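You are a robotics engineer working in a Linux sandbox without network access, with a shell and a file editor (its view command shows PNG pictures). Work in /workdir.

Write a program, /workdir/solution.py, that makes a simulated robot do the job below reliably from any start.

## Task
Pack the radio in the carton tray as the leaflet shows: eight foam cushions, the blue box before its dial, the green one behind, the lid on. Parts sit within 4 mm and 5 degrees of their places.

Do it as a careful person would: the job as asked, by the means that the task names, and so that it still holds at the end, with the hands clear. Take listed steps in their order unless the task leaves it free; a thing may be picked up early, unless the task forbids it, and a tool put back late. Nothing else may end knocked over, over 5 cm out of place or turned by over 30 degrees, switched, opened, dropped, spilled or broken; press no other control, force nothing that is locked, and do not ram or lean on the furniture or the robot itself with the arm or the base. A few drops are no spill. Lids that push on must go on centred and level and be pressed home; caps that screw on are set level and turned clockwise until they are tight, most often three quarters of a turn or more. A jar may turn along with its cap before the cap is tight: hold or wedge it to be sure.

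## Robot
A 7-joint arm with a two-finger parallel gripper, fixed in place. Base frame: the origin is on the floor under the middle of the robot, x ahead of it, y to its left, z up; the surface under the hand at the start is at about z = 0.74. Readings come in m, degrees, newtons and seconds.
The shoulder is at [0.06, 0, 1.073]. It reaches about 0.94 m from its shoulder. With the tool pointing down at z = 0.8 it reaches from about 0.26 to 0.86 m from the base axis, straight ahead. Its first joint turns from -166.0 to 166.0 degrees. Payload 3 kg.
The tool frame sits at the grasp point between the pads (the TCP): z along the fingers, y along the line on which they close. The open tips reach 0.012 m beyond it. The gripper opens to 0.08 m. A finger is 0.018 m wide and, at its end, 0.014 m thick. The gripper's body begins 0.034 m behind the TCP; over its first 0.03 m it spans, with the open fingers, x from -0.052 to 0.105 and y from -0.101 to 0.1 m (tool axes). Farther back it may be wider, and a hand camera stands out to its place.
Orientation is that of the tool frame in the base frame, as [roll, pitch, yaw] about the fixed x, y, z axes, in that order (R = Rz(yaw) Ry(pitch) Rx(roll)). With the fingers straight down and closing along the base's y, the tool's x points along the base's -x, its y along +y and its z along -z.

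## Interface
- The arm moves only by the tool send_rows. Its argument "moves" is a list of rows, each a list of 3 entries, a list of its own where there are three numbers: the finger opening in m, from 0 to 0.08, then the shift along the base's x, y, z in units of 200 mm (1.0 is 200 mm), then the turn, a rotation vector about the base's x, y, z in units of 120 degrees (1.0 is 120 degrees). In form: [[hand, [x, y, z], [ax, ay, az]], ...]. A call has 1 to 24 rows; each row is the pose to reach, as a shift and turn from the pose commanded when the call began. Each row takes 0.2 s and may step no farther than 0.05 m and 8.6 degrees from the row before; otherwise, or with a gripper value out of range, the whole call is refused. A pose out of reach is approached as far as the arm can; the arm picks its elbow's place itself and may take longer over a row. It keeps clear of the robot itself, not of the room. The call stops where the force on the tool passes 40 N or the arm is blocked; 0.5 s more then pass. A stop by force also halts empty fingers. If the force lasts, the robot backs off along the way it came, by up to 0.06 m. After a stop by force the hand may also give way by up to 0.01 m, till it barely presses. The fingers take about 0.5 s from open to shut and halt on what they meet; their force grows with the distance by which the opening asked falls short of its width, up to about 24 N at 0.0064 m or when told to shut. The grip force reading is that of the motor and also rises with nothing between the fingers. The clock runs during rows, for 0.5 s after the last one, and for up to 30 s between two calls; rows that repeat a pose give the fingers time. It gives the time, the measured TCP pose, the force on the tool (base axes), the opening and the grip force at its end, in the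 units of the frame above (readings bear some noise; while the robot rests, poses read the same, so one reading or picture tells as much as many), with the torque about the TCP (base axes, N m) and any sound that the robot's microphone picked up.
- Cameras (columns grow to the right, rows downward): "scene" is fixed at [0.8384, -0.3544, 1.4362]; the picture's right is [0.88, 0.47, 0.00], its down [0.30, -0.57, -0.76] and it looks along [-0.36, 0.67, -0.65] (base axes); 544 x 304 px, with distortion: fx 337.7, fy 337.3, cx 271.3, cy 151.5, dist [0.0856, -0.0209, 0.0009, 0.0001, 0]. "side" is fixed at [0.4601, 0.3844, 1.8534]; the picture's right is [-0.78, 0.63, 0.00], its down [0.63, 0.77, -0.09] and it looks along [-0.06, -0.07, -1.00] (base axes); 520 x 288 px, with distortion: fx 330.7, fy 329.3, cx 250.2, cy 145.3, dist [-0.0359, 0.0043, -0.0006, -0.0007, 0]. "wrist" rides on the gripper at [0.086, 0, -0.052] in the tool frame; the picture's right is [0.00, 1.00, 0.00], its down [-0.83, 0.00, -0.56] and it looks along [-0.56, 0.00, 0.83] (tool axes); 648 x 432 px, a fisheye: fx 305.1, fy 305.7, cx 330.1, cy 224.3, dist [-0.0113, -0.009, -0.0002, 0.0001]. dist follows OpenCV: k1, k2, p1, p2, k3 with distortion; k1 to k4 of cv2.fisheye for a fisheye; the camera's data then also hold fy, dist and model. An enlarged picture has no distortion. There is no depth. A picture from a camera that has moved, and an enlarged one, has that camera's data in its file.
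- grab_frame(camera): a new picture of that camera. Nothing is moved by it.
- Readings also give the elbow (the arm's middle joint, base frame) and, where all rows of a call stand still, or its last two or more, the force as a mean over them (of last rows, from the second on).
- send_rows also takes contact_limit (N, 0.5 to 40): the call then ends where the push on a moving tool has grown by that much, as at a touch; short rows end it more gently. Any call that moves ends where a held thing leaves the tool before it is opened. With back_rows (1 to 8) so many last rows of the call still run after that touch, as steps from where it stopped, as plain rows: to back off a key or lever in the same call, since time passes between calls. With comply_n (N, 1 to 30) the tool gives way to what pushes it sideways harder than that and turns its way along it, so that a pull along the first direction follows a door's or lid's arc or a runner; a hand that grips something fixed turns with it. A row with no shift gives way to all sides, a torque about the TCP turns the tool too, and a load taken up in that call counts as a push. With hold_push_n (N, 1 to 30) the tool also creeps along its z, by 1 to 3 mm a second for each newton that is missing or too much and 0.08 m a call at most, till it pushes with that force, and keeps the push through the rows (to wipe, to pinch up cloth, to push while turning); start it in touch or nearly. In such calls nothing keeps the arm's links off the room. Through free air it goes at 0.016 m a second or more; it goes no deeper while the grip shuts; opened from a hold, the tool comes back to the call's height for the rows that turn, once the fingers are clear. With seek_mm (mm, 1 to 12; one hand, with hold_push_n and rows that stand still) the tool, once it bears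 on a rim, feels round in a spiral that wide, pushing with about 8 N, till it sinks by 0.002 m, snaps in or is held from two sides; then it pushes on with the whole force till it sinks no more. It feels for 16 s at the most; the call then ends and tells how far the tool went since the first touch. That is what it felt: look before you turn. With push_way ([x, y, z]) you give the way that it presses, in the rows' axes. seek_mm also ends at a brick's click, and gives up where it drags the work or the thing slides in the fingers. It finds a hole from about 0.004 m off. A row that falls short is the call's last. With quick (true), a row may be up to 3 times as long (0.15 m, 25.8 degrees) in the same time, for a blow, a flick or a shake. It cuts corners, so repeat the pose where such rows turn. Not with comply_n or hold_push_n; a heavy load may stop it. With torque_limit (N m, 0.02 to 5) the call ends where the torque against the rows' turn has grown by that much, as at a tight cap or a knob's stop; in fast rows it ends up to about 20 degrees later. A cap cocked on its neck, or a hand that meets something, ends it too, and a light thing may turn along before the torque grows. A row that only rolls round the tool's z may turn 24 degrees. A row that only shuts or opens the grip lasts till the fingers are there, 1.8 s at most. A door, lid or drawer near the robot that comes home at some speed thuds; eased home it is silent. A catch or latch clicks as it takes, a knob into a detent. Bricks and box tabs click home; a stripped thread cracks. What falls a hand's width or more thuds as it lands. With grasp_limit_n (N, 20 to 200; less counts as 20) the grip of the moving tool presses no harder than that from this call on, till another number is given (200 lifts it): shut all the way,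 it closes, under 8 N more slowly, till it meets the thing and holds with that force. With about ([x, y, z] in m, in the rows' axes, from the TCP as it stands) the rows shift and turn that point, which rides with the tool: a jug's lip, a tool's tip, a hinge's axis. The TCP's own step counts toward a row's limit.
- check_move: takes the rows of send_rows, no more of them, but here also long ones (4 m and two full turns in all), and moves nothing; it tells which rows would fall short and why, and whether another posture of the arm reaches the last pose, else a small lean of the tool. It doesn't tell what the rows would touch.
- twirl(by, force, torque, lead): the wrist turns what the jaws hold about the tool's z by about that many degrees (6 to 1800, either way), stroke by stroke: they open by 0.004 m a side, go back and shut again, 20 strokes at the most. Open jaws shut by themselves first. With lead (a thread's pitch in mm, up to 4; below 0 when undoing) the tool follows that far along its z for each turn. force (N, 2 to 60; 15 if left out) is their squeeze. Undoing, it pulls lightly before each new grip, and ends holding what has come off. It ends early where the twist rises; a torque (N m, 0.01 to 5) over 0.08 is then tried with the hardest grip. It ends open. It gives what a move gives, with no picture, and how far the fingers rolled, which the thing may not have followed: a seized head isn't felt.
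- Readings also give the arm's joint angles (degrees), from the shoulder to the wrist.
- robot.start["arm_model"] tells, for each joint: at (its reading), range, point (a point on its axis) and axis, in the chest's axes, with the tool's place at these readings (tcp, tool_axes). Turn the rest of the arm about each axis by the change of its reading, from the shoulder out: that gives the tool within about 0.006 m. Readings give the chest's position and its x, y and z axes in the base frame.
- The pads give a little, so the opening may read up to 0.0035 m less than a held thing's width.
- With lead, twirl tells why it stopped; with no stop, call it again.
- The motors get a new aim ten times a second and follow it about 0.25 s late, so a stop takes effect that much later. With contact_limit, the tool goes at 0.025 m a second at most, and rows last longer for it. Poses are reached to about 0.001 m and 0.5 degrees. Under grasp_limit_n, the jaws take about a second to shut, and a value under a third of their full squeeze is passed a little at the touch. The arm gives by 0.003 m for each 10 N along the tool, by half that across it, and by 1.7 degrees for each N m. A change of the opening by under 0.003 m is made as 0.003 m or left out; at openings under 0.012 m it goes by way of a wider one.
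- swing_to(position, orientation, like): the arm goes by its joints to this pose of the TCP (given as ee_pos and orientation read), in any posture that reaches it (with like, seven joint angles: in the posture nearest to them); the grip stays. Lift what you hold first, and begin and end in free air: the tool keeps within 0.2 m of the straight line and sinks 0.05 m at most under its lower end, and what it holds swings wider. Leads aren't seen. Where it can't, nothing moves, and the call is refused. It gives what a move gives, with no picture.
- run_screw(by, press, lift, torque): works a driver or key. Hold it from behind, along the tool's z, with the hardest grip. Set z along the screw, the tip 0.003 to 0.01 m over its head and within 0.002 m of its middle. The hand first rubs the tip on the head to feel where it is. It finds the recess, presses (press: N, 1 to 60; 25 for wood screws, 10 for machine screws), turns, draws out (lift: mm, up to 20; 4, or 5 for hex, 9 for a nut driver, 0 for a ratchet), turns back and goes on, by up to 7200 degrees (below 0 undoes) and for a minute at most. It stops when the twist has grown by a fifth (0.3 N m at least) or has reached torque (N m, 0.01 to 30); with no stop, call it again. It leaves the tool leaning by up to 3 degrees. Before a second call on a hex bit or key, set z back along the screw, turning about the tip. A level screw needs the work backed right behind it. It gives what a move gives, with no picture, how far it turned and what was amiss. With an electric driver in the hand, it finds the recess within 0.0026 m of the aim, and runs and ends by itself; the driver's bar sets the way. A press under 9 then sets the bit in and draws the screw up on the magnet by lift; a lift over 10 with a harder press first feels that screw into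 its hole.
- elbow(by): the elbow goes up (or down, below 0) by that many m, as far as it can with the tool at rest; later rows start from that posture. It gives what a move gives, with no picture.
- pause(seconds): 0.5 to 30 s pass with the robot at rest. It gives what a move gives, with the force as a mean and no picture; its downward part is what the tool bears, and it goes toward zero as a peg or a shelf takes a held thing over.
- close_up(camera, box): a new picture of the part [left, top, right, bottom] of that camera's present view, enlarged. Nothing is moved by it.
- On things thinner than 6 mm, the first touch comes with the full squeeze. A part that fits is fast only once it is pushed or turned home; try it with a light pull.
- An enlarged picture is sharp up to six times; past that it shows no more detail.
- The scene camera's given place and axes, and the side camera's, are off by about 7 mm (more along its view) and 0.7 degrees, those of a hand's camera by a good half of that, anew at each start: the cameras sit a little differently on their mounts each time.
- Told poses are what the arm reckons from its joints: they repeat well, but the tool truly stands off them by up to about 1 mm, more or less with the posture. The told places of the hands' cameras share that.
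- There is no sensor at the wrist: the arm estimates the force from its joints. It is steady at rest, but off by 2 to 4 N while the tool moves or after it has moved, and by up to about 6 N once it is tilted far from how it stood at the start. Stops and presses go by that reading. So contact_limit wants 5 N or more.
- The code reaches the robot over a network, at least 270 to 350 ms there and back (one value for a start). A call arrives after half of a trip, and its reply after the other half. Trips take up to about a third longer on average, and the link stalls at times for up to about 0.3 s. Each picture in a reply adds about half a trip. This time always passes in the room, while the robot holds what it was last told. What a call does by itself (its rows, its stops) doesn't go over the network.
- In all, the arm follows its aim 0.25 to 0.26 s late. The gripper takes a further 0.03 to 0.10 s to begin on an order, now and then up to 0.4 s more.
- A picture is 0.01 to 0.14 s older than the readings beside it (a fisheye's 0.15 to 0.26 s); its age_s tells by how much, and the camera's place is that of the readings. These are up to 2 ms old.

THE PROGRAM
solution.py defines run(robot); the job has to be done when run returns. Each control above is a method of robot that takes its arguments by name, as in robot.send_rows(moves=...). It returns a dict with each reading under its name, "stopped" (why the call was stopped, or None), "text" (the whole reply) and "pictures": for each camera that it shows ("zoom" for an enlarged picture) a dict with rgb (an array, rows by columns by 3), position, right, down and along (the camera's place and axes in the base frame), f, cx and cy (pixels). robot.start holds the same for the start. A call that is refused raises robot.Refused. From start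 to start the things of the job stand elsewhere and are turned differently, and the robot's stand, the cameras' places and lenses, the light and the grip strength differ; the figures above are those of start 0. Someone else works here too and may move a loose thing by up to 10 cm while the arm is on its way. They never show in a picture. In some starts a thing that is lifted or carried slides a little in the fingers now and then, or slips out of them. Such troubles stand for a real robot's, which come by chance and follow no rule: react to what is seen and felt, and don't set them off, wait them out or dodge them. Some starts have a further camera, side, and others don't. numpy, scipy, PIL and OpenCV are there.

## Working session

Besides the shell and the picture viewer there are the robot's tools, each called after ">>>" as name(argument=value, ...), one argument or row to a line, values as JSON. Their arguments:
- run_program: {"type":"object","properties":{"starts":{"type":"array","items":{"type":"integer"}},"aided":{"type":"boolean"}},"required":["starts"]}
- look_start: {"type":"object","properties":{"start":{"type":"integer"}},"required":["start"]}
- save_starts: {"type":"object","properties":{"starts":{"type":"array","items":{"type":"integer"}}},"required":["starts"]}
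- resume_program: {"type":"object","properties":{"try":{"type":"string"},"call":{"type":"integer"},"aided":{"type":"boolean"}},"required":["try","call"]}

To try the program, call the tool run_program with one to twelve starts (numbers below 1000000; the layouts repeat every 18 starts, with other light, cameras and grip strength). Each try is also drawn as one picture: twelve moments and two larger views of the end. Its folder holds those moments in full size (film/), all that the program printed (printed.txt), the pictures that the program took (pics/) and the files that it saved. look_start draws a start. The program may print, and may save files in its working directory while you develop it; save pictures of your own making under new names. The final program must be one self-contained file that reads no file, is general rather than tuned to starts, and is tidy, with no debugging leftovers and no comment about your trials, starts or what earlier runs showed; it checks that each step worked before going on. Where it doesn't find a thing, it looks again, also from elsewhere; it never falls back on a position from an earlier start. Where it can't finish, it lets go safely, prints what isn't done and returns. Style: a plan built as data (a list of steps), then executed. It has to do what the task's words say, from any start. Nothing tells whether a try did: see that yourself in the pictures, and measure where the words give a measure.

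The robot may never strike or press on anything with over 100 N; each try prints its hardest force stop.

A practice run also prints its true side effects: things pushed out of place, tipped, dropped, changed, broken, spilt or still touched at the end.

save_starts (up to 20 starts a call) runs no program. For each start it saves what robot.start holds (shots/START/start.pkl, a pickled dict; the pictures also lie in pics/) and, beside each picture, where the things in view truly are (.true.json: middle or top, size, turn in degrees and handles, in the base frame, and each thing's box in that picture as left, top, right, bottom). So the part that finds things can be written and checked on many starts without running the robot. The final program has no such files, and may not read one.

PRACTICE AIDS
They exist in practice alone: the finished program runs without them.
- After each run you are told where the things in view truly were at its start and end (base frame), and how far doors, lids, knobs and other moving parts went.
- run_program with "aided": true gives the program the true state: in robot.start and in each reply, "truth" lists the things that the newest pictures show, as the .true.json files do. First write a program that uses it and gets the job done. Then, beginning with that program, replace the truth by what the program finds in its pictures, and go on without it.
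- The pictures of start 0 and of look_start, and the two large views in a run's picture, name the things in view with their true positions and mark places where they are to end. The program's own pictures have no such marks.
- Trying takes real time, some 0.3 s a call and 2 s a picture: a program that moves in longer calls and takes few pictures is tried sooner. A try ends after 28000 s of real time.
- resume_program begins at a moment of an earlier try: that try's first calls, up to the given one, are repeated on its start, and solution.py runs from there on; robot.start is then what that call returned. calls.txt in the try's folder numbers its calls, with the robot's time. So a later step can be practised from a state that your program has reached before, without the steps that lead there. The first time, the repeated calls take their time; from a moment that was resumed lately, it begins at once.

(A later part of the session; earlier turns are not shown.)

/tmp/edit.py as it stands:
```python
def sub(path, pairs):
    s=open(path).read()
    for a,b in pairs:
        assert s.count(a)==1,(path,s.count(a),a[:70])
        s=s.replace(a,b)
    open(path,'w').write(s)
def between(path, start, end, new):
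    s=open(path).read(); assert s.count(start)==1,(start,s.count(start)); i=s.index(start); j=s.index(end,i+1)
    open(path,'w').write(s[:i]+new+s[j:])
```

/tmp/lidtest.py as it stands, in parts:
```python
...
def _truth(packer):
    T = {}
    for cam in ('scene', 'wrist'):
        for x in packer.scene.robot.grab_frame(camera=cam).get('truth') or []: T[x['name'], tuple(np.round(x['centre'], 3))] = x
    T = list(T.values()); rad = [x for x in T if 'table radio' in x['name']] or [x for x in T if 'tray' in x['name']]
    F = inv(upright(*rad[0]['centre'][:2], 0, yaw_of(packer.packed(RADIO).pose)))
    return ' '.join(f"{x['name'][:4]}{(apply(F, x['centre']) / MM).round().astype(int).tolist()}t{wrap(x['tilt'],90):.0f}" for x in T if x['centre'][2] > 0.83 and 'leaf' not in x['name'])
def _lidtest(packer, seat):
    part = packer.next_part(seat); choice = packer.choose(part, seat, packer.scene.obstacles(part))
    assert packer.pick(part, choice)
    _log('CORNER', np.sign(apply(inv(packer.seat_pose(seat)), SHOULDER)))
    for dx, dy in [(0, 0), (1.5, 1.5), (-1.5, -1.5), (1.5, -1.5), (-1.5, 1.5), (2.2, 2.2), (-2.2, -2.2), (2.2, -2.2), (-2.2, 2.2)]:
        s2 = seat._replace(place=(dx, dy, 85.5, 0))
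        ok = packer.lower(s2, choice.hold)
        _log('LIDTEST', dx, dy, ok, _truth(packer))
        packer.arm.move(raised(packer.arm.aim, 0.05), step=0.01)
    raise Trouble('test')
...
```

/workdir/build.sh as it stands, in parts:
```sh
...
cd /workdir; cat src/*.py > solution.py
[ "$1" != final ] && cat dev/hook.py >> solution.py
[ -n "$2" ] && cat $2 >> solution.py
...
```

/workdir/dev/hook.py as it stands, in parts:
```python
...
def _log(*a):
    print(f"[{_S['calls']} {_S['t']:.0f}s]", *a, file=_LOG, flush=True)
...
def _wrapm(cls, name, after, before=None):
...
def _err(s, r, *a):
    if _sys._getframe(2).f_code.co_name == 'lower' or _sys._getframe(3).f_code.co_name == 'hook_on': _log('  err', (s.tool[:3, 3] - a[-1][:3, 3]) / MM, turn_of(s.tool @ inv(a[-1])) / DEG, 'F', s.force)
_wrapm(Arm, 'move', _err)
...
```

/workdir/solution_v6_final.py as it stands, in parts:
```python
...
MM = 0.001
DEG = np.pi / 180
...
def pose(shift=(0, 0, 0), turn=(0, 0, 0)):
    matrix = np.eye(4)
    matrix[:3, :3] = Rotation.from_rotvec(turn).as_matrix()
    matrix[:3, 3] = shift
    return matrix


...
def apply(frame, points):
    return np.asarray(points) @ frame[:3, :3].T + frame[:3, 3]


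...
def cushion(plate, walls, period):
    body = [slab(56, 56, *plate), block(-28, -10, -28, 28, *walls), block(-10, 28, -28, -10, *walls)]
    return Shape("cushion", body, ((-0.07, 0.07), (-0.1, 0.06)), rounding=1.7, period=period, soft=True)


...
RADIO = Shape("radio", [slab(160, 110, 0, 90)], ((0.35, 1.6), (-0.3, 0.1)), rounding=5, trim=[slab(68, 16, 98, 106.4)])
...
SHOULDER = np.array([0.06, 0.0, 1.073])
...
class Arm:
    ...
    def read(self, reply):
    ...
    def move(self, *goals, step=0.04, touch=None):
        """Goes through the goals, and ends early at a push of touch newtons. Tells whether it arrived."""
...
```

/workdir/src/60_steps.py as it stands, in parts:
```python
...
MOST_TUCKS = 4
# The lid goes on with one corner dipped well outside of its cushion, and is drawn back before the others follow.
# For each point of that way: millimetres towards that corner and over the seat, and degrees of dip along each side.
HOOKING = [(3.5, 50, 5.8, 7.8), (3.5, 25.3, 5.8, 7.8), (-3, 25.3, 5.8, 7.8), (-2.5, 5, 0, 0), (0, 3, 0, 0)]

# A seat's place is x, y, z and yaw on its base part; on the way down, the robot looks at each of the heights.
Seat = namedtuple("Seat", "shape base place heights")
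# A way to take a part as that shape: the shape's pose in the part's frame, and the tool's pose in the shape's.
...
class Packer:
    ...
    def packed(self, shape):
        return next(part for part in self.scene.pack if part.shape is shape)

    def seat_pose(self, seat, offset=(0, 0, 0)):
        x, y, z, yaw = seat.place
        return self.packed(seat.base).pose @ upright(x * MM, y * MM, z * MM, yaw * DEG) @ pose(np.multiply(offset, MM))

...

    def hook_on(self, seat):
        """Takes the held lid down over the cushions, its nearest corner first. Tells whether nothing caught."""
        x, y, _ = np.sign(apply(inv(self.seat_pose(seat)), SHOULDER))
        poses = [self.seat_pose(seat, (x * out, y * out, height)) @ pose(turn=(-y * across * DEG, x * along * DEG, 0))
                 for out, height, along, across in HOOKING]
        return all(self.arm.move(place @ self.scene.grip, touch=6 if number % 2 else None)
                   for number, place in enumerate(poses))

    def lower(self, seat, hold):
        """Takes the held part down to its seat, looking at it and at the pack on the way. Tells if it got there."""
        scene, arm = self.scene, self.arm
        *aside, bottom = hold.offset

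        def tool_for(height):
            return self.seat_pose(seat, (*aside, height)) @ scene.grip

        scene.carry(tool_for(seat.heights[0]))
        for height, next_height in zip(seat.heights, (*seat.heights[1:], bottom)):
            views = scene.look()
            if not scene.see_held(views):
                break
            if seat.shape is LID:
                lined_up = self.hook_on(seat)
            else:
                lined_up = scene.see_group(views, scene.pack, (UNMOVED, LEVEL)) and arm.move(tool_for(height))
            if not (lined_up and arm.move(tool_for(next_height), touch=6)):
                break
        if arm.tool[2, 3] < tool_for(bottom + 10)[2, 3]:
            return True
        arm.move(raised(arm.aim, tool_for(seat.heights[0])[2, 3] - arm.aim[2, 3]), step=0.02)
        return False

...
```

```bash
cd /workdir && awk '/see_held/{buf=""} {buf=buf"\n"$0} /LIDTEST/{ if ($0~/False/ || $0~/2.2 -2.2/) print buf}' runs/053_start71/log.txt runs/054_start1011/log.txt | cut -c1-150
```

```text
[16 796s]   v4 see_held lidx1 0.73/77 moved [ 1.2  1.4 -0.7][0.2 0.1 0.1] vs [-1.2  1.1  0.1] yaw 0.0 tilt 0.3/0
[18 800s] elbow JOINTS [74.5, 26.4, -29.6, 109.6, 20.0, 38.9, 41.8] [0.154, 0.1861, 1.324]
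[18 800s]   err [ 1.2 -0.6  0.6] [0.  0.1 0.2] F [-0.3  0.2 -0.5]
[19 803s]   err [0.1 0.1 0.5] [-0.1  0.1  0.2] F [ 0.2 -1.   1.7]
[20 805s]   err [-0.4 -0.2 -0.1] [-0.1  0.3  0.2] F [-3.5 -1.4 -0.5]
[21 806s] STOP row 2: touch [517.8 486.6 911.2] F [-0.3, -0.3, 0.1] w 0.016
[21 806s]   err [-3.1 -3.1 17.6] [ 5.2 -5.7 -0.1] F [-0.3 -0.3  0.1]
[22 808s]   err [ 0.2 -0.1 -0.1] [0.  0.  0.1] F [-1.   0.4 -2.4]
[22 808s] lower False [-3.6 -3.2 53.3][-5.9  4.9  0. ] [-1.   0.4 -2.4]
[24 808s] LIDTEST 0 0 False foam[70, 45, 842]t0 foam[-70, 46, 842]t0 foam[70, -45, 842]t0 foam[-70, -45, 842]t0 cart[-1, 1, 921]t7 cart[-1, 1, 920]t7

[88 897s]   v10 see_held lidx1 0.70/76 moved [-0.2 -0.   0.1][-0.1  0.1  0.2] vs [-1.2  1.8 -0.1] yaw -0.2 tilt 0.3/1
[89 900s]   err [-0.1  0.4  0.6] [-0.1  0.1 -0.2] F [ 0.3  1.5 -0.4]
[90 902s]   err [-0.1 -0.4 -0.1] [-0.1  0.1 -0.2] F [-1.3  0.5  1.2]
[91 903s]   err [-0.3 -0.  -0.2] [-0.2  0.4 -0. ] F [-4.  -1.8 -0.8]
[92 905s]   err [-0.1 -0.2 -0.2] [ 0.3 -0.3 -0.2] F [-0.5  0.   0.5]
[93 906s]   err [ 0.2  0.  -0.8] [ 0.4 -0.4 -0.2] F [-0.6  1.8 -0.4]
[94 908s] STOP row 2: touch [521.2 489.9 889.4] F [-1.2, 1.1, 1.6] w 0.016
[94 908s]   err [0.5 0.4 3.8] [ 0.3 -0.4 -0.2] F [-1.2  1.1  1.6]
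[94 908s] lower True [-0.7 -0.7  3.8][-0.3  0.3 -0.2] [-1.2  1.1  1.6]
[96 908s] LIDTEST -2.2 -2.2 True foam[70, 45, 842]t0 foam[-70, 46, 842]t0 foam[70, -46, 842]t0 foam[-70, -45, 842]t0 cart[0, 0, 872]t0

[100 914s]   v11 see_held lidx1 0.71/76 moved [ 0.  -0.3 -0.1][ 0.3  0.2 -0. ] vs [-0.5  1.5  0.5] yaw -0.2 tilt 0.6/1
[101 916s]   err [-0.9 -0.4  0.5] [ 0.1  0.2 -0. ] F [ 0.   1.8 -1.2]
[102 918s]   err [ 0.  -0.7  0.4] [ 0.   0.2 -0.1] F [-0.9 -0.2 -0.6]
[103 920s]   err [-0.5 -0.7 -0. ] [-0.   0.2  0.1] F [-1.8 -1.5 -1. ]
[104 922s] STOP row 3: touch [517.9 492.6 895.4] F [-1.0, 1.2, -0.3] w 0.016
[104 922s]   err [-1.3  0.1  1.9] [ 0.2 -0.4  0.1] F [-1.   1.2 -0.3]
[104 922s] lower True [-1.5 -2.6  9.9][-0.3  0.3  0.1] [-1.   1.2 -0.3]
[106 922s] LIDTEST 2.2 -2.2 True foam[71, 44, 842]t-3 foam[-85, 45, 838]t0 foam[71, -46, 842]t0 foam[-70, -45, 842]t0 cart[2, -2, 878]t4 foam[-84, 46,

[42 800s]   v6 see_held lidx1 0.74/80 moved [ 0.1  0.  -0.1][-0.1  0.2 -0. ] vs [ 0. -1.  0.] yaw -0.0 tilt 0.2/0
[43 802s]   err [-0.3 -0.1 -0. ] [0.1 0.  0.1] F [ 2.1  2.4 -0.2]
[44 804s]   err [-0.2 -0.5 -0.3] [0.1 0.1 0.1] F [-0.2  1.2  0.2]
[45 805s]   err [-0.8  0.5  0.1] [ 0.2  0.3 -0.1] F [-3.3  1.2  0.5]
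[46 807s] STOP row 3: touch [477.1 511.1 898.3] F [-1.5, -0.7, -0.5] w 0.016
[46 807s]   err [-0.9 -1.2  4.4] [ 0.8 -1.6  0.1] F [-1.5 -0.7 -0.5]
[47 808s]   err [0.1 0.1 0.5] [ 0.1 -0.   0. ] F [-1.9  0.6 -0.3]
[47 808s] lower False [ 2.2 -3.  53.5][-1.2 -1.4  0.1] [-1.9  0.6 -0.3]
[49 808s] LIDTEST -1.5 -1.5 False foam[-70, 45, 842]t0 foam[71, -45, 842]t0 foam[-70, -46, 842]t0 cart[0, -3, 922]t5

[89 861s]   v10 see_held lidx1 0.72/78 moved [ 0.3 -0.1  0. ][ 0.4  0.2 -0. ] vs [ 0.4 -0.6  0.2] yaw 0.1 tilt 0.4/1
[90 863s]   err [-0.6  0.3 -0.2] [-0.2  0.1 -0. ] F [-0.6  0.7 -0.1]
[91 865s]   err [-0.3 -0.6 -0. ] [-0.2  0.2 -0. ] F [-0.3  0.5 -0.2]
[92 866s]   err [-0.5  0.2  0.1] [ 0.   0.4 -0.3] F [-3.8  1.6  1. ]
[93 868s]   err [-0.5 -0.5 -0.3] [ 0.  -0.2 -0. ] F [-2.5  1.2 -0.5]
[94 869s]   err [-0.4  0.1  0.2] [ 0.2 -0.3  0.1] F [0.6 1.7 0.3]
[95 870s] STOP row 2: touch [474.5 510.1 889.3] F [0.6, 2.8, 1.3] w 0.016
[95 870s]   err [-0.5  0.3  3.6] [ 0.1 -0.2  0.1] F [0.6 2.8 1.3]
[95 870s] lower True [0.3 0.5 3.6][-0.1 -0.2  0.1] [0.6 2.8 1.3]
[97 870s] LIDTEST -2.2 -2.2 True foam[-71, 45, 842]t0 foam[70, -45, 842]t0 foam[-71, -45, 842]t0 cart[-2, -1, 872]t0

[101 876s]   v11 see_held lidx1 0.73/78 moved [-0.1 -0.1 -0.1][-0.2  0.2  0. ] vs [ 0.3 -0.5  0.3] yaw -0.1 tilt 0.1/0
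[102 878s]   err [0.2 0.  0.9] [ 0.1  0.1 -0.1] F [-0.8  0.2 -1.5]
[103 880s]   err [0.1 0.2 0.7] [ 0.2  0.2 -0.1] F [-0.4  1.9 -0.9]
[104 881s]   err [-1.1 -0.8 -0.5] [-0.1  0.5 -0.1] F [-2.7  0.  -0.5]
[105 883s]   err [-0.2 -0.5  0.2] [ 0.3 -0.1 -0.1] F [-1.4  1.3 -0.4]
[106 884s]   err [ 0.4 -0.5  0. ] [-0.1 -0.2 -0.1] F [ 0.1  0.3 -0.1]
[107 886s] STOP row 2: touch [476.9 514.3 889.4] F [-0.8, 1.0, -0.4] w 0.016
[107 886s]   err [0.5 0.5 3.8] [ 0.2 -0.3 -0.1] F [-0.8  1.  -0.4]
[107 886s] lower True [ 0.8 -0.4  3.8][-0.2 -0.3 -0.1] [-0.8  1.  -0.4]
[109 886s] LIDTEST 2.2 -2.2 True foam[-70, 46, 842]t0 foam[72, -46, 842]t0 foam[-70, -46, 842]t0 cart[1, -1, 872]t0

[113 892s]   v12 see_held lidx1 0.72/78 moved [-0.1  0.2 -0.1][-0.3  0.2 -0.1] vs [0.4 0.1 1. ] yaw -0.2 tilt 0.6/1
[114 894s]   err [ 0.4 -0.1  0.1] [-0.2  0.2 -0.2] F [-0.6  1.8 -0.6]
[115 896s]   err [ 0.3 -0.1 -0.1] [-0.2  0.2 -0.2] F [-1.3  0.8 -0.6]
[116 897s]   err [ 0.1 -0.  -0.3] [-0.2  0.2 -0.3] F [-0.9 -0.3 -0.6]
[117 899s] STOP row 3: touch [472.6 512.9 898.7] F [-0.7, 1.9, -0.6] w 0.016
[117 899s]   err [-1.5  0.4  5.2] [ 0.8 -2.   0.1] F [-0.7  1.9 -0.6]
[118 900s]   err [-0.2 -0.1  0.4] [ 0.1 -0.3  0. ] F [-1.4  1.8 -0.5]
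[118 900s] lower False [ 3.4 -2.1 53.5][-1.8 -1.6  0.2] [-1.4  1.8 -0.5]
[120 900s] LIDTEST -2.2 2.2 False foam[-70, 46, 842]t0 foam[-70, -45, 842]t0 cart[0, 2, 921]t5
```

```bash
cd /workdir && python - <<'E'
import sys; sys.path.insert(0,'/tmp')
from edit import *
sub('src/60_steps.py',[("HOOKING = [(3.5, 50, 5.8, 7.8), (3.5, 25.3, 5.8, 7.8), (-3, 25.3, 5.8, 7.8), (-2.5, 5, 0, 0), (0, 3, 0, 0)]","HOOKING = [(4, 50, 5.8, 7.8), (4, 25.5, 5.8, 7.8), (-4.5, 25.5, 5.8, 7.8), (-3.5, 8, 0, 0)]"),
("touch=6 if number % 2 else None","touch=10 if number % 2 else None")])
E
./build.sh dev /tmp/lidtest.py
```

```text
1680 solution.py
```

>>> resume_program(
  try="043_start71",
  call=312,
  aided=true,
)

```text
start 71: the program ran to its end; ended at 943 s after 119 calls; force stops 0; side effects: none; picture: runs/056_start71/film.png
truly, at the start (base frame, m): shallow carton tray middle [0.521, 0.489, 0.757], turned -9.0 degrees; foam cushion cap middle [0.106, 0.692, 0.777], turned -53.0 degrees; foam cushion cap middle [0.161, 0.618, 0.777], turned 37.0 degrees; foam cushion cap middle [0.216, 0.545, 0.777], turned 127.0 degrees; foam cushion cap middle [0.296, 0.605, 0.777], turned -143.0 degrees; foam cushion cap middle [0.241, 0.678, 0.777], turned 169.0 degrees; foam cushion cap middle [0.186, 0.752, 0.777], turned -97.0 degrees; foam cushion cap middle [0.321, 0.738, 0.777], turned -5.0 degrees; foam cushion cap middle [0.376, 0.665, 0.777], turned 81.0 degrees; red table radio middle [0.588, 0.209, 0.802], turned -53.0 degrees; blue lead box middle [0.659, 0.114, 0.811], turned 37.0 degrees; green aerial box middle [0.685, 0.079, 0.811], turned 37.0 degrees; carton lid with a handle middle [0.755, 0.285, 0.773], turned -53.0 degrees; board for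 foam cushions middle [0.257, 0.69, 0.744], turned -53.0 degrees; board for the radio middle [0.701, 0.233, 0.755], turned -53.0 degrees
truly, at the end (base frame, m): shallow carton tray middle [0.521, 0.49, 0.757], turned -8.0 degrees; foam cushion cap middle [0.585, 0.435, 0.772], turned 82.0 degrees; foam cushion cap middle [0.444, 0.455, 0.772], turned -8.0 degrees; foam cushion cap middle [0.445, 0.453, 0.842], turned 157.0 degrees; foam cushion cap middle [0.585, 0.435, 0.842], turned 173.0 degrees; foam cushion cap middle [0.71, 0.476, 0.768], turned -52.0 degrees; red table radio middle [0.521, 0.49, 0.815], turned 172.0 degrees; blue lead box middle [0.53, 0.554, 0.804], turned -9.0 degrees; green aerial box middle [0.511, 0.426, 0.804], turned -8.0 degrees; carton lid with a handle middle [0.521, 0.488, 0.872], turned 172.0 degrees; leaflet for the packed radio middle [0.716, 0.665, 0.873], turned -44.0 degrees; board for the radio middle [0.701, 0.233, 0.755], turned -53.0 degrees; board for foam cushions middle [0.257, 0.69, 0.744], turned -53.0 degrees
Stopped because test. Not done: lid
```

>>> resume_program(
  try="048_start1011",
  call=316,
  aided=true,
)

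```text
start 1011: the program ran to its end; ended at 908 s after 121 calls; force stops 0; side effects: none; picture: runs/057_start1011/film.png
truly, at the start (base frame, m): shallow carton tray middle [0.475, 0.514, 0.757], turned -111.0 degrees; foam cushion cap middle [0.078, 0.685, 0.777], turned -50.0 degrees; foam cushion cap middle [0.138, 0.615, 0.777], turned 40.0 degrees; foam cushion cap middle [0.198, 0.545, 0.777], turned 130.0 degrees; foam cushion cap middle [0.274, 0.61, 0.777], turned -140.0 degrees; foam cushion cap middle [0.214, 0.68, 0.777], turned 172.0 degrees; foam cushion cap middle [0.154, 0.75, 0.777], turned -94.0 degrees; foam cushion cap middle [0.29, 0.745, 0.777], turned -2.0 degrees; foam cushion cap middle [0.35, 0.675, 0.777], turned 85.0 degrees; red table radio middle [0.582, 0.209, 0.802], turned 107.0 degrees; blue lead box middle [0.686, 0.113, 0.811], turned 45.0 degrees; green aerial box middle [0.717, 0.082, 0.811], turned 45.0 degrees; carton lid with a handle middle [0.757, 0.297, 0.773], turned -45.0 degrees
truly, at the end (base frame, m): shallow carton tray middle [0.477, 0.514, 0.757], turned -110.0 degrees; foam cushion cap middle [0.41, 0.463, 0.772], turned -20.0 degrees; foam cushion cap middle [0.544, 0.565, 0.772], turned 160.0 degrees; foam cushion cap middle [0.496, 0.432, 0.772], turned 70.0 degrees; foam cushion cap middle [0.388, 0.675, 0.777], turned -148.0 degrees; foam cushion cap middle [0.409, 0.462, 0.842], turned -169.0 degrees; foam cushion cap middle [0.568, 0.631, 0.781], turned -114.0 degrees; foam cushion cap middle [0.562, 0.363, 0.768], turned 161.0 degrees; red table radio middle [0.478, 0.514, 0.815], turned 70.0 degrees; blue lead box middle [0.538, 0.492, 0.804], turned 70.0 degrees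; green aerial box middle [0.416, 0.537, 0.804], turned 70.0 degrees; carton lid with a handle middle [0.476, 0.513, 0.871], turned 70.0 degrees; leaflet for the packed radio middle [0.671, 0.693, 0.873], turned -46.0 degrees; board for foam cushions middle [0.229, 0.693, 0.744], turned -50.0 degrees; board for the radio middle [0.711, 0.237, 0.755], turned -45.0 degrees
Stopped because test. Not done: lid
```

```bash
cd /workdir && for r in $(ls -d runs/0* | tail -2); do echo $r; grep -E "CORNER|LIDTEST|passed|left the|Error|SCORE" $r/log.txt | cut -c1-170; done
```

```text
runs/056_start71
[12 787s] CORNER [1. 1. 1.]
[24 806s] LIDTEST 0 0 True foam[70, 45, 842]t0 foam[-70, 46, 842]t0 cart[0, 1, 872]t0 foam[70, 46, 842]t0
[35 822s] LIDTEST 1.5 1.5 True foam[70, 45, 842]t0 foam[-70, 46, 842]t0 cart[2, 2, 872]t0
[46 837s] LIDTEST -1.5 -1.5 True foam[70, 45, 841]t0 foam[-71, 44, 841]t0 cart[0, 1, 871]t0 cart[1, 1, 871]t0
[57 853s] LIDTEST 1.5 -1.5 True foam[71, 45, 842]t0 foam[-70, 46, 842]t0 cart[2, 0, 872]t0
[68 868s] LIDTEST -1.5 1.5 True foam[70, 46, 842]t0 foam[-70, 46, 842]t0 cart[0, 2, 872]t0
[79 884s] LIDTEST 2.2 2.2 True foam[70, 46, 842]t0 foam[-70, 47, 842]t0 cart[3, 2, 872]t1 cart[2, 2, 872]t1
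[90 899s] LIDTEST -2.2 -2.2 True foam[70, 45, 842]t0 foam[-70, 46, 842]t0 cart[1, 1, 872]t0
[101 915s] LIDTEST 2.2 -2.2 True foam[71, 45, 841]t-2 foam[-70, 46, 841]t0 cart[0, -1, 878]t4 foam[71, 45, 842]t-2
[112 930s] LIDTEST -2.2 2.2 True foam[70, 47, 842]t0 foam[-71, 44, 842]t0 cart[0, 3, 872]t0 cart[0, 2, 872]t0
[117 941s] SCORE low 0.5/0,0.8/0,122.8/44 high 1.5,0.4 radio 0.0/0 blue  0.5/1 green 1.1/0 lid 2.0/0
runs/057_start1011
[14 760s] CORNER [-1.  1.  1.]
[25 777s] LIDTEST 0 0 True foam[-70, 46, 842]t0 foam[-71, -45, 842]t0 cart[0, 0, 872]t0
[36 791s] LIDTEST 1.5 1.5 True foam[-70, 47, 842]t0 foam[-71, -45, 842]t0 cart[-1, 2, 872]t0
[47 806s] LIDTEST -1.5 -1.5 True foam[-71, 45, 842]t0 foam[-71, -45, 842]t0 cart[0, -2, 878]t3 cart[0, -3, 878]t3
[58 820s] LIDTEST 1.5 -1.5 True foam[-71, 45, 842]t0 foam[-70, -46, 842]t0 cart[0, 0, 872]t0
[69 834s] LIDTEST -1.5 1.5 True foam[-71, 46, 842]t0 foam[71, -44, 842]t0 foam[-71, -45, 842]t0 cart[-2, 2, 872]t0
[80 849s] LIDTEST 2.2 2.2 True foam[-70, 47, 842]t0 foam[71, -44, 842]t0 foam[-70, -45, 842]t0 cart[0, 3, 872]t0
[91 864s] LIDTEST -2.2 -2.2 True foam[-72, 46, 842]t0 foam[-71, -44, 842]t0 cart[-3, 0, 872]t0
[102 878s] LIDTEST 2.2 -2.2 True foam[-72, 45, 842]t0 foam[-71, -46, 842]t0 cart[-1, -1, 872]t0
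[114 894s] LIDTEST -2.2 2.2 False foam[-72, 45, 842]t0 cart[-1, 1, 922]t5
[119 907s] SCORE low 0.6/0,0.6/0,0.5/0,105.4/38,70.7/4T94,95.3/1 high 1.1 radio 1.0/0 blue  0.4/0 green 0.8/0 lid 1.7/0T3
```

```bash
cd /workdir && grep -n "HOOKING\|touch=10" src/60_steps.py && cat runs/04[3-8]*/log.txt | grep " lower True" | sed 's/.*lower True \[//; s/\].*//' | awk '{print int($3+0.5)}' | sort -n | uniq -c | tr '\n' ';' && python - <<'E'
s=open('/tmp/lidtest.py').read()
s=s.replace("[(0, 0), (1.5, 1.5), (-1.5, -1.5), (1.5, -1.5), (-1.5, 1.5), (2.2, 2.2), (-2.2, -2.2), (2.2, -2.2), (-2.2, 2.2)]","[(-1.5, -1.5), (-2.2, -2.2), (-2.2, 2.2)]")
s+='''
def _leg(s, r, *a):
    if _sys._getframe(3).f_code.co_name == 'hook_on':
        p = _S['packer']; _log('LEG', _truth(p))
        z = p.scene.robot.close_up(camera='scene', box=_box(p))['pictures']['zoom']['rgb']
        cv2.imwrite(f"leg{_S['calls']:03d}.png", z[..., ::-1])
def _box(p):
    c = p.scene.robot.start['pictures']['scene'] if 'scene' in p.scene.robot.start['pictures'] else p.scene.robot.grab_frame(camera='scene')['pictures']['scene']
    d = p.packed(RADIO).pose[:3, 3] + (0, 0, 0.1) - c['position']
    u, v = c['cx'] + c['f'] * (d @ c['right']) / (d @ c['along']), c['cy'] + c['f'] * (d @ c['down']) / (d @ c['along'])
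    return [int(u - 50), int(v - 28), int(u + 50), int(v + 28)]
_wrapm(Arm, 'move', _leg)
'''
s=s.replace("_sys._getframe(3).f_code.co_name == 'hook_on'","any(_sys._getframe(k).f_code.co_name == 'hook_on' for k in (2, 3, 4))")
open('/tmp/lidtest3.py','w').write(s)
E
./build.sh dev /tmp/lidtest3.py
```

```text
29:HOOKING = [(4, 50, 5.8, 7.8), (4, 25.5, 5.8, 7.8), (-4.5, 25.5, 5.8, 7.8), (-3.5, 8, 0, 0)]
234:                 for out, height, along, across in HOOKING]
235:        return all(self.arm.move(place @ self.scene.grip, touch=10 if number % 2 else None)
    176 0;     26 1;     80 2;     31 3;     43 4;     10 5;      5 6;      1 7;      1 8;1692 solution.py
```

>>> resume_program(
  try="048_start1011",
  call=316,
  aided=true,
)

```text
start 1011: the program ran to its end; ended at 840 s after 103 calls; force stops 0; side effects: none; picture: runs/058_start1011/film.png
truly, at the start (base frame, m): shallow carton tray middle [0.475, 0.514, 0.757], turned -111.0 degrees; foam cushion cap middle [0.078, 0.685, 0.777], turned -50.0 degrees; foam cushion cap middle [0.138, 0.615, 0.777], turned 40.0 degrees; foam cushion cap middle [0.198, 0.545, 0.777], turned 130.0 degrees; foam cushion cap middle [0.274, 0.61, 0.777], turned -140.0 degrees; foam cushion cap middle [0.214, 0.68, 0.777], turned 172.0 degrees; foam cushion cap middle [0.154, 0.75, 0.777], turned -94.0 degrees; foam cushion cap middle [0.29, 0.745, 0.777], turned -2.0 degrees; foam cushion cap middle [0.35, 0.675, 0.777], turned 85.0 degrees; red table radio middle [0.582, 0.209, 0.802], turned 107.0 degrees; blue lead box middle [0.686, 0.113, 0.811], turned 45.0 degrees; green aerial box middle [0.717, 0.082, 0.811], turned 45.0 degrees; carton lid with a handle middle [0.757, 0.297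, 0.773], turned -45.0 degrees
truly, at the end (base frame, m): shallow carton tray middle [0.474, 0.512, 0.757], turned -110.0 degrees; foam cushion cap middle [0.407, 0.461, 0.772], turned -20.0 degrees; foam cushion cap middle [0.542, 0.563, 0.772], turned 160.0 degrees; foam cushion cap middle [0.493, 0.43, 0.772], turned 70.0 degrees; foam cushion cap middle [0.458, 0.727, 0.773], turned 40.0 degrees; foam cushion cap middle [0.408, 0.462, 0.842], turned -21.0 degrees; foam cushion cap middle [0.543, 0.563, 0.842], turned -65.0 degrees; foam cushion cap middle [0.495, 0.431, 0.842], turned -2.0 degrees; red table radio middle [0.475, 0.513, 0.815], turned 70.0 degrees; blue lead box middle [0.535, 0.491, 0.804], turned 70.0 degrees; green aerial box middle [0.414, 0.536, 0.804], turned 70.0 degrees; carton lid with a handle middle [0.474, 0.511, 0.872], turned 70.0 degrees; leaflet for the packed radio middle [0.671, 0.692, 0.873], turned -46.0 degrees; board for foam cushions middle [0.229, 0.693, 0.744], turned -50.0 degrees; board for the radio middle [0.711, 0.237, 0.755], turned -45.0 degrees
Stopped because test. Not done: lid
```

```bash
cd /workdir && r=$(ls -d runs/0* | tail -1); echo $r; grep -E "CORNER|LIDTEST|LEG|STOP|lower|see_held|Error" $r/log.txt | cut -c1-190; ls $r | grep leg | tr '\n' ' '
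```

```text
runs/058_start1011
[14 760s] CORNER [-1.  1.  1.]
[18 768s]   v4 see_held lidx1 0.73/78 moved [ 1.1 -0.9 -0.5][-0.1  0.1 -0.2] vs [ 0.5 -0.9  1. ] yaw -0.1 tilt 0.5/0
[21 770s] LEG foam[-71, 44, 842]t0 foam[70, -45, 842]t0 foam[-71, -45, 842]t0 cart[-8, 5, 920]t10
[26 774s] LEG foam[-71, 44, 842]t0 foam[70, -45, 842]t0 foam[-71, -45, 842]t0 cart[-8, 5, 896]t10
[31 777s] LEG foam[-71, 44, 842]t0 foam[70, -45, 842]t0 foam[-71, -45, 842]t0 cart[-1, 0, 895]t9
[36 781s] LEG foam[-70, 45, 842]t0 foam[70, -45, 842]t0 foam[-71, -45, 842]t0 cart[1, -3, 879]t2
[39 784s] STOP row 2: touch [475.5 511.  889.9] F [-0.8, 3.0, 2.5] w 0.016
[39 784s] lower True [ 0.9 -1.3  4.2][-0.5  0.1  0.1] [-0.8  3.   2.5]
[41 784s] LIDTEST -1.5 -1.5 True foam[-71, 45, 842]t0 foam[70, -46, 842]t0 foam[-71, -45, 842]t0 cart[-2, -2, 872]t0
[45 790s]   v5 see_held lidx1 0.73/78 moved [-0.1  0.2  0.2][-0.6 -0.  -0. ] vs [ 0.2 -0.9  0.5] yaw -0.0 tilt 0.7/0
[48 792s] LEG foam[-71, 45, 842]t0 foam[70, -46, 842]t0 foam[-71, -45, 842]t0 cart[-10, 6, 920]t10
[53 796s] LEG foam[-71, 45, 842]t0 foam[70, -46, 842]t0 foam[-71, -45, 842]t0 cart[-10, 6, 896]t10
[58 799s] LEG foam[-70, 43, 842]t0 foam[70, -46, 842]t0 foam[-71, -46, 842]t0 cart[-2, -1, 896]t9
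[63 802s] LEG foam[-71, 44, 841]t0 foam[70, -46, 841]t0 foam[-70, -46, 841]t0 cart[1, -4, 880]t4
[66 806s] STOP row 1: touch [478.2 511.5 896.5] F [-2.8, 0.0, 2.2] w 0.016
[67 807s] lower False [ 3.1 -3.6 52.5][-0.   0.2  0.2] [-2.1  0.5 -1.9]
[69 807s] LIDTEST -2.2 -2.2 False foam[-71, 46, 842]t0 foam[70, -46, 842]t0 foam[-70, -47, 842]t0 cart[0, -4, 920]t4
[73 813s]   v6 see_held lidx1 0.75/80 moved [-0.3  0.  -0.2][-0.8 -3.8  0.1] vs [ 0.3 -0.4 -0.2] yaw -0.3 tilt 3.5/4
[76 815s] LEG foam[-71, 46, 842]t0 foam[70, -46, 842]t0 foam[-70, -47, 842]t0 cart[-10, 10, 920]t10
[81 819s] LEG foam[-71, 46, 842]t0 foam[70, -46, 842]t0 foam[-70, -47, 842]t0 cart[-10, 10, 896]t10
[86 822s] LEG foam[-71, 45, 842]t0 foam[70, -46, 842]t0 foam[-70, -47, 842]t0 cart[-2, 2, 896]t10
[91 826s] LEG foam[-71, 45, 842]t0 foam[70, -46, 842]t0 foam[-70, -47, 842]t0 cart[0, 0, 879]t0
[94 829s] STOP row 2: touch [473.7 511.7 889.2] F [-0.1, 0.8, 0.9] w 0.016
[94 829s] lower True [ 1.9 -2.5  3.5][ 0.1  0.4 -0.1] [-0.1  0.8  0.9]
[96 829s] LIDTEST -2.2 2.2 True foam[-71, 45, 842]t0 foam[70, -46, 842]t0 foam[-70, -46, 842]t0 cart[-2, 0, 872]t0
[98 835s] STOP row 2: touch [474.1 511.6 889.5] F [-1.2, 1.3, 0.9] w 0.016
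leg023.png leg028.png leg033.png leg038.png leg050.png leg055.png leg060.png leg065.png leg078.png leg083.png leg088.png leg093.png 
```

```bash
cd /workdir && python - <<'E'
import sys; sys.path.insert(0,'/tmp')
from edit import *
p='src/60_steps.py'
between(p,"# The lid goes on with one corner","\n# A seat's place",'''# The lid goes on with one corner dipped well outside of its cushion. It is drawn back against that cushion and eased
# off it before the other corners follow. For each point of that way: how far the lid is off its seat, towards that
# corner and upwards, in millimetres, and its share of the dip, which is in degrees along and across it.
HOOKING = [(4, 50, 1), (4, 25.5, 1), (-4.8, 25.5, 1), (-2.8, 25.5, 1), (-2.8, 8, 0)]
DIP = 5.8, 7.8
''')
between(p,"    def hook_on(self, seat):","    def lower(self, seat, hold):",'''    def hook_on(self, seat):
        """Takes the held lid down over the cushions, its nearest corner first. Tells whether nothing caught."""
        x, y, _ = np.sign(apply(inv(self.seat_pose(seat)), SHOULDER))
        dip = np.array([-y * DIP[1], x * DIP[0], 0]) * DEG
        for out, height, share in HOOKING:
            tool = self.seat_pose(seat, (x * out, y * out, height)) @ pose(turn=share * dip) @ self.scene.grip
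            self.arm.move(tool, touch=10)
            if self.arm.tool[2, 3] > tool[2, 3] + 3 * MM:
                return False
        return True

''')
sub('dev/hook.py',[("_sys._getframe(2).f_code.co_name == 'lower' or _sys._getframe(3).f_code.co_name == 'hook_on'","_sys._getframe(2).f_code.co_name in ('lower', 'hook_on')")])
E
sed -n 22,36p src/60_steps.py; ./build.sh dev /tmp/lidtest.py
```

```text
PITCHES = np.arange(-35, 36, 5) * DEG
EDGE_PITCHES = np.arange(-65, 66, 5) * DEG
LIGHT_GRIP, FULL_GRIP = 20, 200
PUSH_GAP = 8 * MM
MOST_TUCKS = 4
# The lid goes on with one corner dipped well outside of its cushion. It is drawn back against that cushion and eased
# off it before the other corners follow. For each point of that way: how far the lid is off its seat, towards that
# corner and upwards, in millimetres, and its share of the dip, which is in degrees along and across it.
HOOKING = [(4, 50, 1), (4, 25.5, 1), (-4.8, 25.5, 1), (-2.8, 25.5, 1), (-2.8, 8, 0)]
DIP = 5.8, 7.8

# A seat's place is x, y, z and yaw on its base part; on the way down, the robot looks at each of the heights.
Seat = namedtuple("Seat", "shape base place heights")
# A way to take a part as that shape: the shape's pose in the part's frame, and the tool's pose in the shape's.
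Choice = namedtuple("Choice", "shape stance hold grip")
1685 solution.py
```

>>> resume_program(
  try="043_start71",
  call=312,
  aided=true,
)

```text
start 71: the program ran to its end; ended at 956 s after 127 calls; force stops 0; side effects: none; picture: runs/059_start71/film.png
truly, at the start (base frame, m): shallow carton tray middle [0.521, 0.489, 0.757], turned -9.0 degrees; foam cushion cap middle [0.106, 0.692, 0.777], turned -53.0 degrees; foam cushion cap middle [0.161, 0.618, 0.777], turned 37.0 degrees; foam cushion cap middle [0.216, 0.545, 0.777], turned 127.0 degrees; foam cushion cap middle [0.296, 0.605, 0.777], turned -143.0 degrees; foam cushion cap middle [0.241, 0.678, 0.777], turned 169.0 degrees; foam cushion cap middle [0.186, 0.752, 0.777], turned -97.0 degrees; foam cushion cap middle [0.321, 0.738, 0.777], turned -5.0 degrees; foam cushion cap middle [0.376, 0.665, 0.777], turned 81.0 degrees; red table radio middle [0.588, 0.209, 0.802], turned -53.0 degrees; blue lead box middle [0.659, 0.114, 0.811], turned 37.0 degrees; green aerial box middle [0.685, 0.079, 0.811], turned 37.0 degrees; carton lid with a handle middle [0.755, 0.285, 0.773], turned -53.0 degrees; board for foam cushions middle [0.257, 0.69, 0.744], turned -53.0 degrees; board for the radio middle [0.701, 0.233, 0.755], turned -53.0 degrees
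truly, at the end (base frame, m): shallow carton tray middle [0.521, 0.49, 0.757], turned -8.0 degrees; foam cushion cap middle [0.585, 0.435, 0.772], turned 82.0 degrees; foam cushion cap middle [0.444, 0.455, 0.772], turned -8.0 degrees; foam cushion cap middle [0.445, 0.452, 0.842], turned -162.0 degrees; foam cushion cap middle [0.695, 0.42, 0.774], turned 127.0 degrees; foam cushion cap middle [0.507, 0.664, 0.768], turned -142.0 degrees; foam cushion cap middle [0.686, 0.506, 0.768], turned -81.0 degrees; red table radio middle [0.522, 0.49, 0.815], turned 172.0 degrees; blue lead box middle [0.53, 0.553, 0.804], turned -8.0 degrees; green aerial box middle [0.511, 0.426, 0.804], turned -8.0 degrees; carton lid with a handle middle [0.52, 0.485, 0.871], turned 172.0 degrees; leaflet for the packed radio middle [0.716, 0.665, 0.873], turned -44.0 degrees; board for the radio middle [0.701, 0.233, 0.755], turned -53.0 degrees; board for foam cushions middle [0.257, 0.69, 0.744], turned -53.0 degrees
Stopped because test. Not done: lid
```

>>> resume_program(
  try="048_start1011",
  call=316,
  aided=true,
)

```text
start 1011: the program ran to its end; ended at 919 s after 130 calls; force stops 0; side effects: none; picture: runs/060_start1011/film.png
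truly, at the start (base frame, m): shallow carton tray middle [0.475, 0.514, 0.757], turned -111.0 degrees; foam cushion cap middle [0.078, 0.685, 0.777], turned -50.0 degrees; foam cushion cap middle [0.138, 0.615, 0.777], turned 40.0 degrees; foam cushion cap middle [0.198, 0.545, 0.777], turned 130.0 degrees; foam cushion cap middle [0.274, 0.61, 0.777], turned -140.0 degrees; foam cushion cap middle [0.214, 0.68, 0.777], turned 172.0 degrees; foam cushion cap middle [0.154, 0.75, 0.777], turned -94.0 degrees; foam cushion cap middle [0.29, 0.745, 0.777], turned -2.0 degrees; foam cushion cap middle [0.35, 0.675, 0.777], turned 85.0 degrees; red table radio middle [0.582, 0.209, 0.802], turned 107.0 degrees; blue lead box middle [0.686, 0.113, 0.811], turned 45.0 degrees; green aerial box middle [0.717, 0.082, 0.811], turned 45.0 degrees; carton lid with a handle middle [0.757, 0.297, 0.773], turned -45.0 degrees
truly, at the end (base frame, m): shallow carton tray middle [0.476, 0.514, 0.757], turned -110.0 degrees; foam cushion cap middle [0.409, 0.463, 0.772], turned -20.0 degrees; foam cushion cap middle [0.544, 0.565, 0.772], turned 160.0 degrees; foam cushion cap middle [0.496, 0.432, 0.772], turned 70.0 degrees; foam cushion cap middle [0.442, 0.75, 0.776], turned -145.0 degrees; foam cushion cap middle [0.407, 0.464, 0.842], turned 19.0 degrees; foam cushion cap middle [0.571, 0.628, 0.783], turned -114.0 degrees; foam cushion cap middle [0.663, 0.432, 0.768], turned -57.0 degrees; red table radio middle [0.478, 0.515, 0.815], turned 70.0 degrees; blue lead box middle [0.537, 0.493, 0.804], turned 70.0 degrees; green aerial box middle [0.416, 0.537, 0.804], turned 70.0 degrees; carton lid with a handle middle [0.474, 0.511, 0.871], turned 70.0 degrees; leaflet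 for the packed radio middle [0.671, 0.692, 0.873], turned -46.0 degrees; board for foam cushions middle [0.229, 0.693, 0.744], turned -50.0 degrees; board for the radio middle [0.711, 0.237, 0.755], turned -45.0 degrees
Stopped because test. Not done: lid
```

>>> resume_program(
  try="048_start1004",
  call=398,
  aided=true,
)

```text
start 1004: the program ran to its end; ended at 1192 s after 128 calls; force stops 0; side effects: none; picture: runs/061_start1004/film.png
truly, at the start (base frame, m): shallow carton tray middle [0.512, 0.435, 0.757], turned 136.0 degrees; foam cushion cap middle [0.089, 0.585, 0.777], turned -38.0 degrees; foam cushion cap middle [0.161, 0.528, 0.777], turned 52.0 degrees; foam cushion cap middle [0.234, 0.472, 0.777], turned 142.0 degrees; foam cushion cap middle [0.296, 0.55, 0.777], turned -128.0 degrees; foam cushion cap middle [0.223, 0.607, 0.777], turned -176.0 degrees; foam cushion cap middle [0.15, 0.664, 0.777], turned -82.0 degrees; foam cushion cap middle [0.284, 0.686, 0.777], turned 10.0 degrees; foam cushion cap middle [0.357, 0.629, 0.777], turned 96.0 degrees; red table radio middle [0.571, 0.156, 0.802], turned -50.0 degrees; blue lead box middle [0.647, 0.065, 0.811], turned 40.0 degrees; green aerial box middle [0.676, 0.032, 0.811], turned 40.0 degrees; carton lid with a handle middle [0.734, 0.243, 0.773], turned -50.0 degrees; board for the radio middle [0.683, 0.187, 0.755], turned -50.0 degrees
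truly, at the end (base frame, m): shallow carton tray middle [0.516, 0.435, 0.757], turned 137.0 degrees; foam cushion cap middle [0.537, 0.353, 0.772], turned 47.0 degrees; foam cushion cap middle [0.433, 0.449, 0.772], turned -43.0 degrees; foam cushion cap middle [0.495, 0.516, 0.772], turned -133.0 degrees; foam cushion cap middle [0.599, 0.42, 0.772], turned 137.0 degrees; foam cushion cap middle [0.43, 0.446, 0.842], turned 47.0 degrees; foam cushion cap middle [0.633, 0.255, 0.777], turned 41.0 degrees; foam cushion cap middle [0.527, 0.584, 0.768], turned -142.0 degrees; foam cushion cap middle [0.716, 0.293, 0.777], turned -91.0 degrees; red table radio middle [0.516, 0.434, 0.815], turned 137.0 degrees; blue lead box middle [0.56, 0.482, 0.804], turned 137.0 degrees; green aerial box middle [0.472, 0.386, 0.804], turned 137.0 degrees; carton lid with a handle middle [0.511, 0.429, 0.878], turned 138.0 degrees; leaflet for the packed radio middle [0.691, 0.611, 0.873], turned -48.0 degrees; board for the radio middle [0.683, 0.187, 0.755], turned -50.0 degrees; board for foam cushions middle [0.235, 0.623, 0.744], turned -38.0 degrees
Stopped because test. Not done: lid
```

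```bash
cd /workdir && for r in $(ls -d runs/0* | tail -3); do echo $r; grep -E "CORNER|LIDTEST|passed|left the|Error|SCORE" $r/log.txt | cut -c1-150; done
```

```text
runs/059_start71
[12 787s] CORNER [1. 1. 1.]
[24 806s] LIDTEST 0 0 True foam[71, 45, 842]t0 foam[-70, 46, 842]t0 cart[2, 1, 872]t0
[36 823s] LIDTEST 1.5 1.5 True foam[70, 45, 842]t0 foam[-70, 46, 842]t0 cart[3, 2, 872]t0
[48 841s] LIDTEST -1.5 -1.5 True foam[70, 45, 842]t0 foam[-70, 46, 842]t0 cart[1, 1, 872]t0
[60 858s] LIDTEST 1.5 -1.5 True foam[70, 45, 842]t-2 foam[-85, 48, 837]t0 cart[1, 1, 877]t3
[72 875s] LIDTEST -1.5 1.5 True foam[71, 45, 842]t0 cart[2, 2, 872]t0
[84 892s] LIDTEST 2.2 2.2 False foam[71, 45, 842]t0 foam[-72, -46, 842]t0 cart[3, 2, 921]t5
[96 910s] LIDTEST -2.2 -2.2 True foam[71, 45, 841]t0 cart[1, 0, 874]t3
[108 926s] LIDTEST 2.2 -2.2 True foam[71, 45, 842]t-3 foam[-84, -46, 836]t-34 cart[1, -1, 877]t3 foam[-84, -46, 837]t-33 cart[0, -1, 877]t3
[120 944s] LIDTEST -2.2 2.2 True foam[71, 47, 842]t0 cart[1, 5, 871]t1
[125 955s] SCORE low 0.5/0,0.8/0,111.1/45T96,128.7/44,90.5/17 high 2.4 radio 1.0/0 blue  1.4/0 green 1.1/0 lid 5.2/0
runs/060_start1011
[14 760s] CORNER [-1.  1.  1.]
[26 778s] LIDTEST 0 0 True foam[-70, 45, 842]t0 foam[-70, -46, 842]t0 cart[-1, 1, 872]t0 foam[-70, 46, 842]t0
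[38 794s] LIDTEST 1.5 1.5 True foam[-70, 46, 842]t0 foam[-71, -45, 842]t0 cart[-1, 3, 872]t0
[50 810s] LIDTEST -1.5 -1.5 True foam[-71, 45, 842]t0 foam[-71, -45, 842]t-1 cart[0, -2, 878]t4
[62 826s] LIDTEST 1.5 -1.5 True foam[-71, 45, 842]t0 foam[-70, -46, 842]t0 cart[0, 1, 872]t0 foam[-71, 44, 842]t0
[75 844s] LIDTEST -1.5 1.5 False foam[-70, 46, 842]t0 foam[-70, -46, 842]t0 cart[1, 1, 921]t5
[87 860s] LIDTEST 2.2 2.2 True foam[-71, 45, 842]t0 foam[-72, -58, 837]t0 cart[0, 0, 875]t5
[99 876s] LIDTEST -2.2 -2.2 True foam[-74, 46, 841]t0 cart[-5, 1, 871]t2 cart[-4, 1, 871]t2
[111 892s] LIDTEST 2.2 -2.2 True foam[-72, 46, 842]t0 cart[-2, 2, 871]t1
[123 908s] LIDTEST -2.2 2.2 True foam[-74, 47, 840]t0 cart[-6, 5, 870]t0 cart[-6, 5, 869]t0
[128 918s] SCORE low 0.6/0,0.6/0,1.2/0,154.3/35T70,69.7/4T92,168.1/37 high 1.8 radio 2.2/0 blue  1.3/0 green 1.4/0 lid 3.7/0T3
runs/061_start1004
[12 1034s] CORNER [1. 1. 1.]
[25 1054s] LIDTEST 0 0 True foam[70, 46, 842]t0 foam[-71, 45, 842]t0 foam[71, -45, 842]t0 foam[-71, -46, 842]t0 cart[1, 1, 872]t0
[37 1070s] LIDTEST 1.5 1.5 True foam[70, 46, 842]t0 foam[-71, 45, 842]t0 foam[70, -44, 842]t0 foam[-70, -45, 842]t0 cart[2, 3, 872]t0
[49 1086s] LIDTEST -1.5 -1.5 True foam[70, 46, 842]t0 foam[-70, 46, 842]t0 foam[70, -46, 842]t0 foam[-70, -45, 842]t0 cart[0, 1, 872]t0
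[61 1102s] LIDTEST 1.5 -1.5 True foam[71, 46, 842]t0 foam[-84, 48, 837]t-33 foam[72, -45, 842]t0 foam[-70, -45, 842]t0 cart[1, 1, 877]t3 foam[-83, 47,
[73 1118s] LIDTEST -1.5 1.5 True foam[71, 46, 841]t0 foam[74, -59, 836]t-35 foam[-70, -46, 842]t0 cart[1, 1, 874]t4 foam[71, 46, 842]t0
[85 1134s] LIDTEST 2.2 2.2 False foam[71, 47, 842]t0 foam[-72, -48, 843]t-7 cart[1, 1, 920]t5
[97 1150s] LIDTEST -2.2 -2.2 True foam[70, 46, 842]t0 foam[-84, -46, 837]t-34 cart[-1, 0, 876]t3 foam[70, 47, 842]t0 foam[-85, -46, 837]t-34
[109 1165s] LIDTEST 2.2 -2.2 True foam[72, 47, 840]t0 cart[4, 3, 870]t0 cart[4, 3, 869]t0
[121 1181s] LIDTEST -2.2 2.2 True foam[72, 50, 840]t0 cart[1, 5, 869]t0
[126 1191s] SCORE low 0.5/0,0.9/0,1.2/0,0.5/0,137.6/6,74.1/9,172.7/42 high 4.6 radio 1.0/0 blue  0.7/0 green 1.5/0 lid 9.8/1T9
```

```bash
cd /workdir && python - <<'E'
import sys; sys.path.insert(0,'/tmp')
from edit import *
p='src/60_steps.py'
between(p,"# The lid goes on with one corner","\n# A seat's place",'''# The lid goes on with one corner dipped well outside of its cushion. Before the other corners follow, it is drawn
# back against the cushions and eased off them, one wall at a time so that it doesn't drag them along. For each point
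# of that way: the lid's offset from its seat in millimetres, towards that corner and up, and its share of the dip.
HOOKING = [(4, 4, 50, 1), (4, 4, 25.5, 1), (-4.8, 4, 25.5, 1), (-2.6, 4, 25.5, 1), (-2.6, -4.6, 25.5, 1),
           (-2.6, -2.4, 25.5, 1), (-2.6, -2.4, 8, 0)]
DIP = np.array([7.8, 5.8, 0]) * DEG
''')
between(p,"    def hook_on(self, seat):","    def lower(self, seat, hold):",'''    def hook_on(self, seat):
        """Takes the held lid down over the cushions, its nearest corner first. Tells whether nothing caught."""
        x, y, _ = np.sign(apply(inv(self.seat_pose(seat)), SHOULDER))
        for *offset, share in HOOKING:
            place = self.seat_pose(seat, np.multiply(offset, (x, y, 1))) @ pose(turn=share * DIP * (-y, x, 0))
            self.arm.move(place @ self.scene.grip, touch=10)
            if self.arm.tool[2, 3] > (place @ self.scene.grip)[2, 3] + 3 * MM:
                return False
        return True

''')
E
./build.sh dev /tmp/lidtest.py
```

```text
1685 solution.py
```

>>> resume_program(
  try="048_start1004",
  call=398,
  aided=true,
)

```text
start 1004: the program ran to its end; ended at 1213 s after 146 calls; force stops 0; side effects: none; picture: runs/062_start1004/film.png
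truly, at the start (base frame, m): shallow carton tray middle [0.512, 0.435, 0.757], turned 136.0 degrees; foam cushion cap middle [0.089, 0.585, 0.777], turned -38.0 degrees; foam cushion cap middle [0.161, 0.528, 0.777], turned 52.0 degrees; foam cushion cap middle [0.234, 0.472, 0.777], turned 142.0 degrees; foam cushion cap middle [0.296, 0.55, 0.777], turned -128.0 degrees; foam cushion cap middle [0.223, 0.607, 0.777], turned -176.0 degrees; foam cushion cap middle [0.15, 0.664, 0.777], turned -82.0 degrees; foam cushion cap middle [0.284, 0.686, 0.777], turned 10.0 degrees; foam cushion cap middle [0.357, 0.629, 0.777], turned 96.0 degrees; red table radio middle [0.571, 0.156, 0.802], turned -50.0 degrees; blue lead box middle [0.647, 0.065, 0.811], turned 40.0 degrees; green aerial box middle [0.676, 0.032, 0.811], turned 40.0 degrees; carton lid with a handle middle [0.734, 0.243, 0.773], turned -50.0 degrees; board for the radio middle [0.683, 0.187, 0.755], turned -50.0 degrees
truly, at the end (base frame, m): shallow carton tray middle [0.515, 0.434, 0.757], turned 137.0 degrees; foam cushion cap middle [0.536, 0.352, 0.772], turned 47.0 degrees; foam cushion cap middle [0.432, 0.449, 0.772], turned -43.0 degrees; foam cushion cap middle [0.494, 0.516, 0.772], turned -133.0 degrees; foam cushion cap middle [0.598, 0.42, 0.772], turned 137.0 degrees; foam cushion cap middle [0.423, 0.439, 0.84], turned 56.0 degrees; foam cushion cap middle [0.594, 0.226, 0.777], turned 106.0 degrees; foam cushion cap middle [0.536, 0.571, 0.768], turned -174.0 degrees; foam cushion cap middle [0.688, 0.411, 0.768], turned -75.0 degrees; red table radio middle [0.516, 0.434, 0.815], turned 137.0 degrees; green aerial box middle [0.471, 0.386, 0.804], turned 137.0 degrees;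 carton lid with a handle middle [0.516, 0.43, 0.873], turned 139.0 degrees; leaflet for the packed radio middle [0.691, 0.611, 0.873], turned -48.0 degrees; board for the radio middle [0.683, 0.187, 0.755], turned -50.0 degrees; board for foam cushions middle [0.235, 0.623, 0.744], turned -38.0 degrees
Stopped because test. Not done: lid
```

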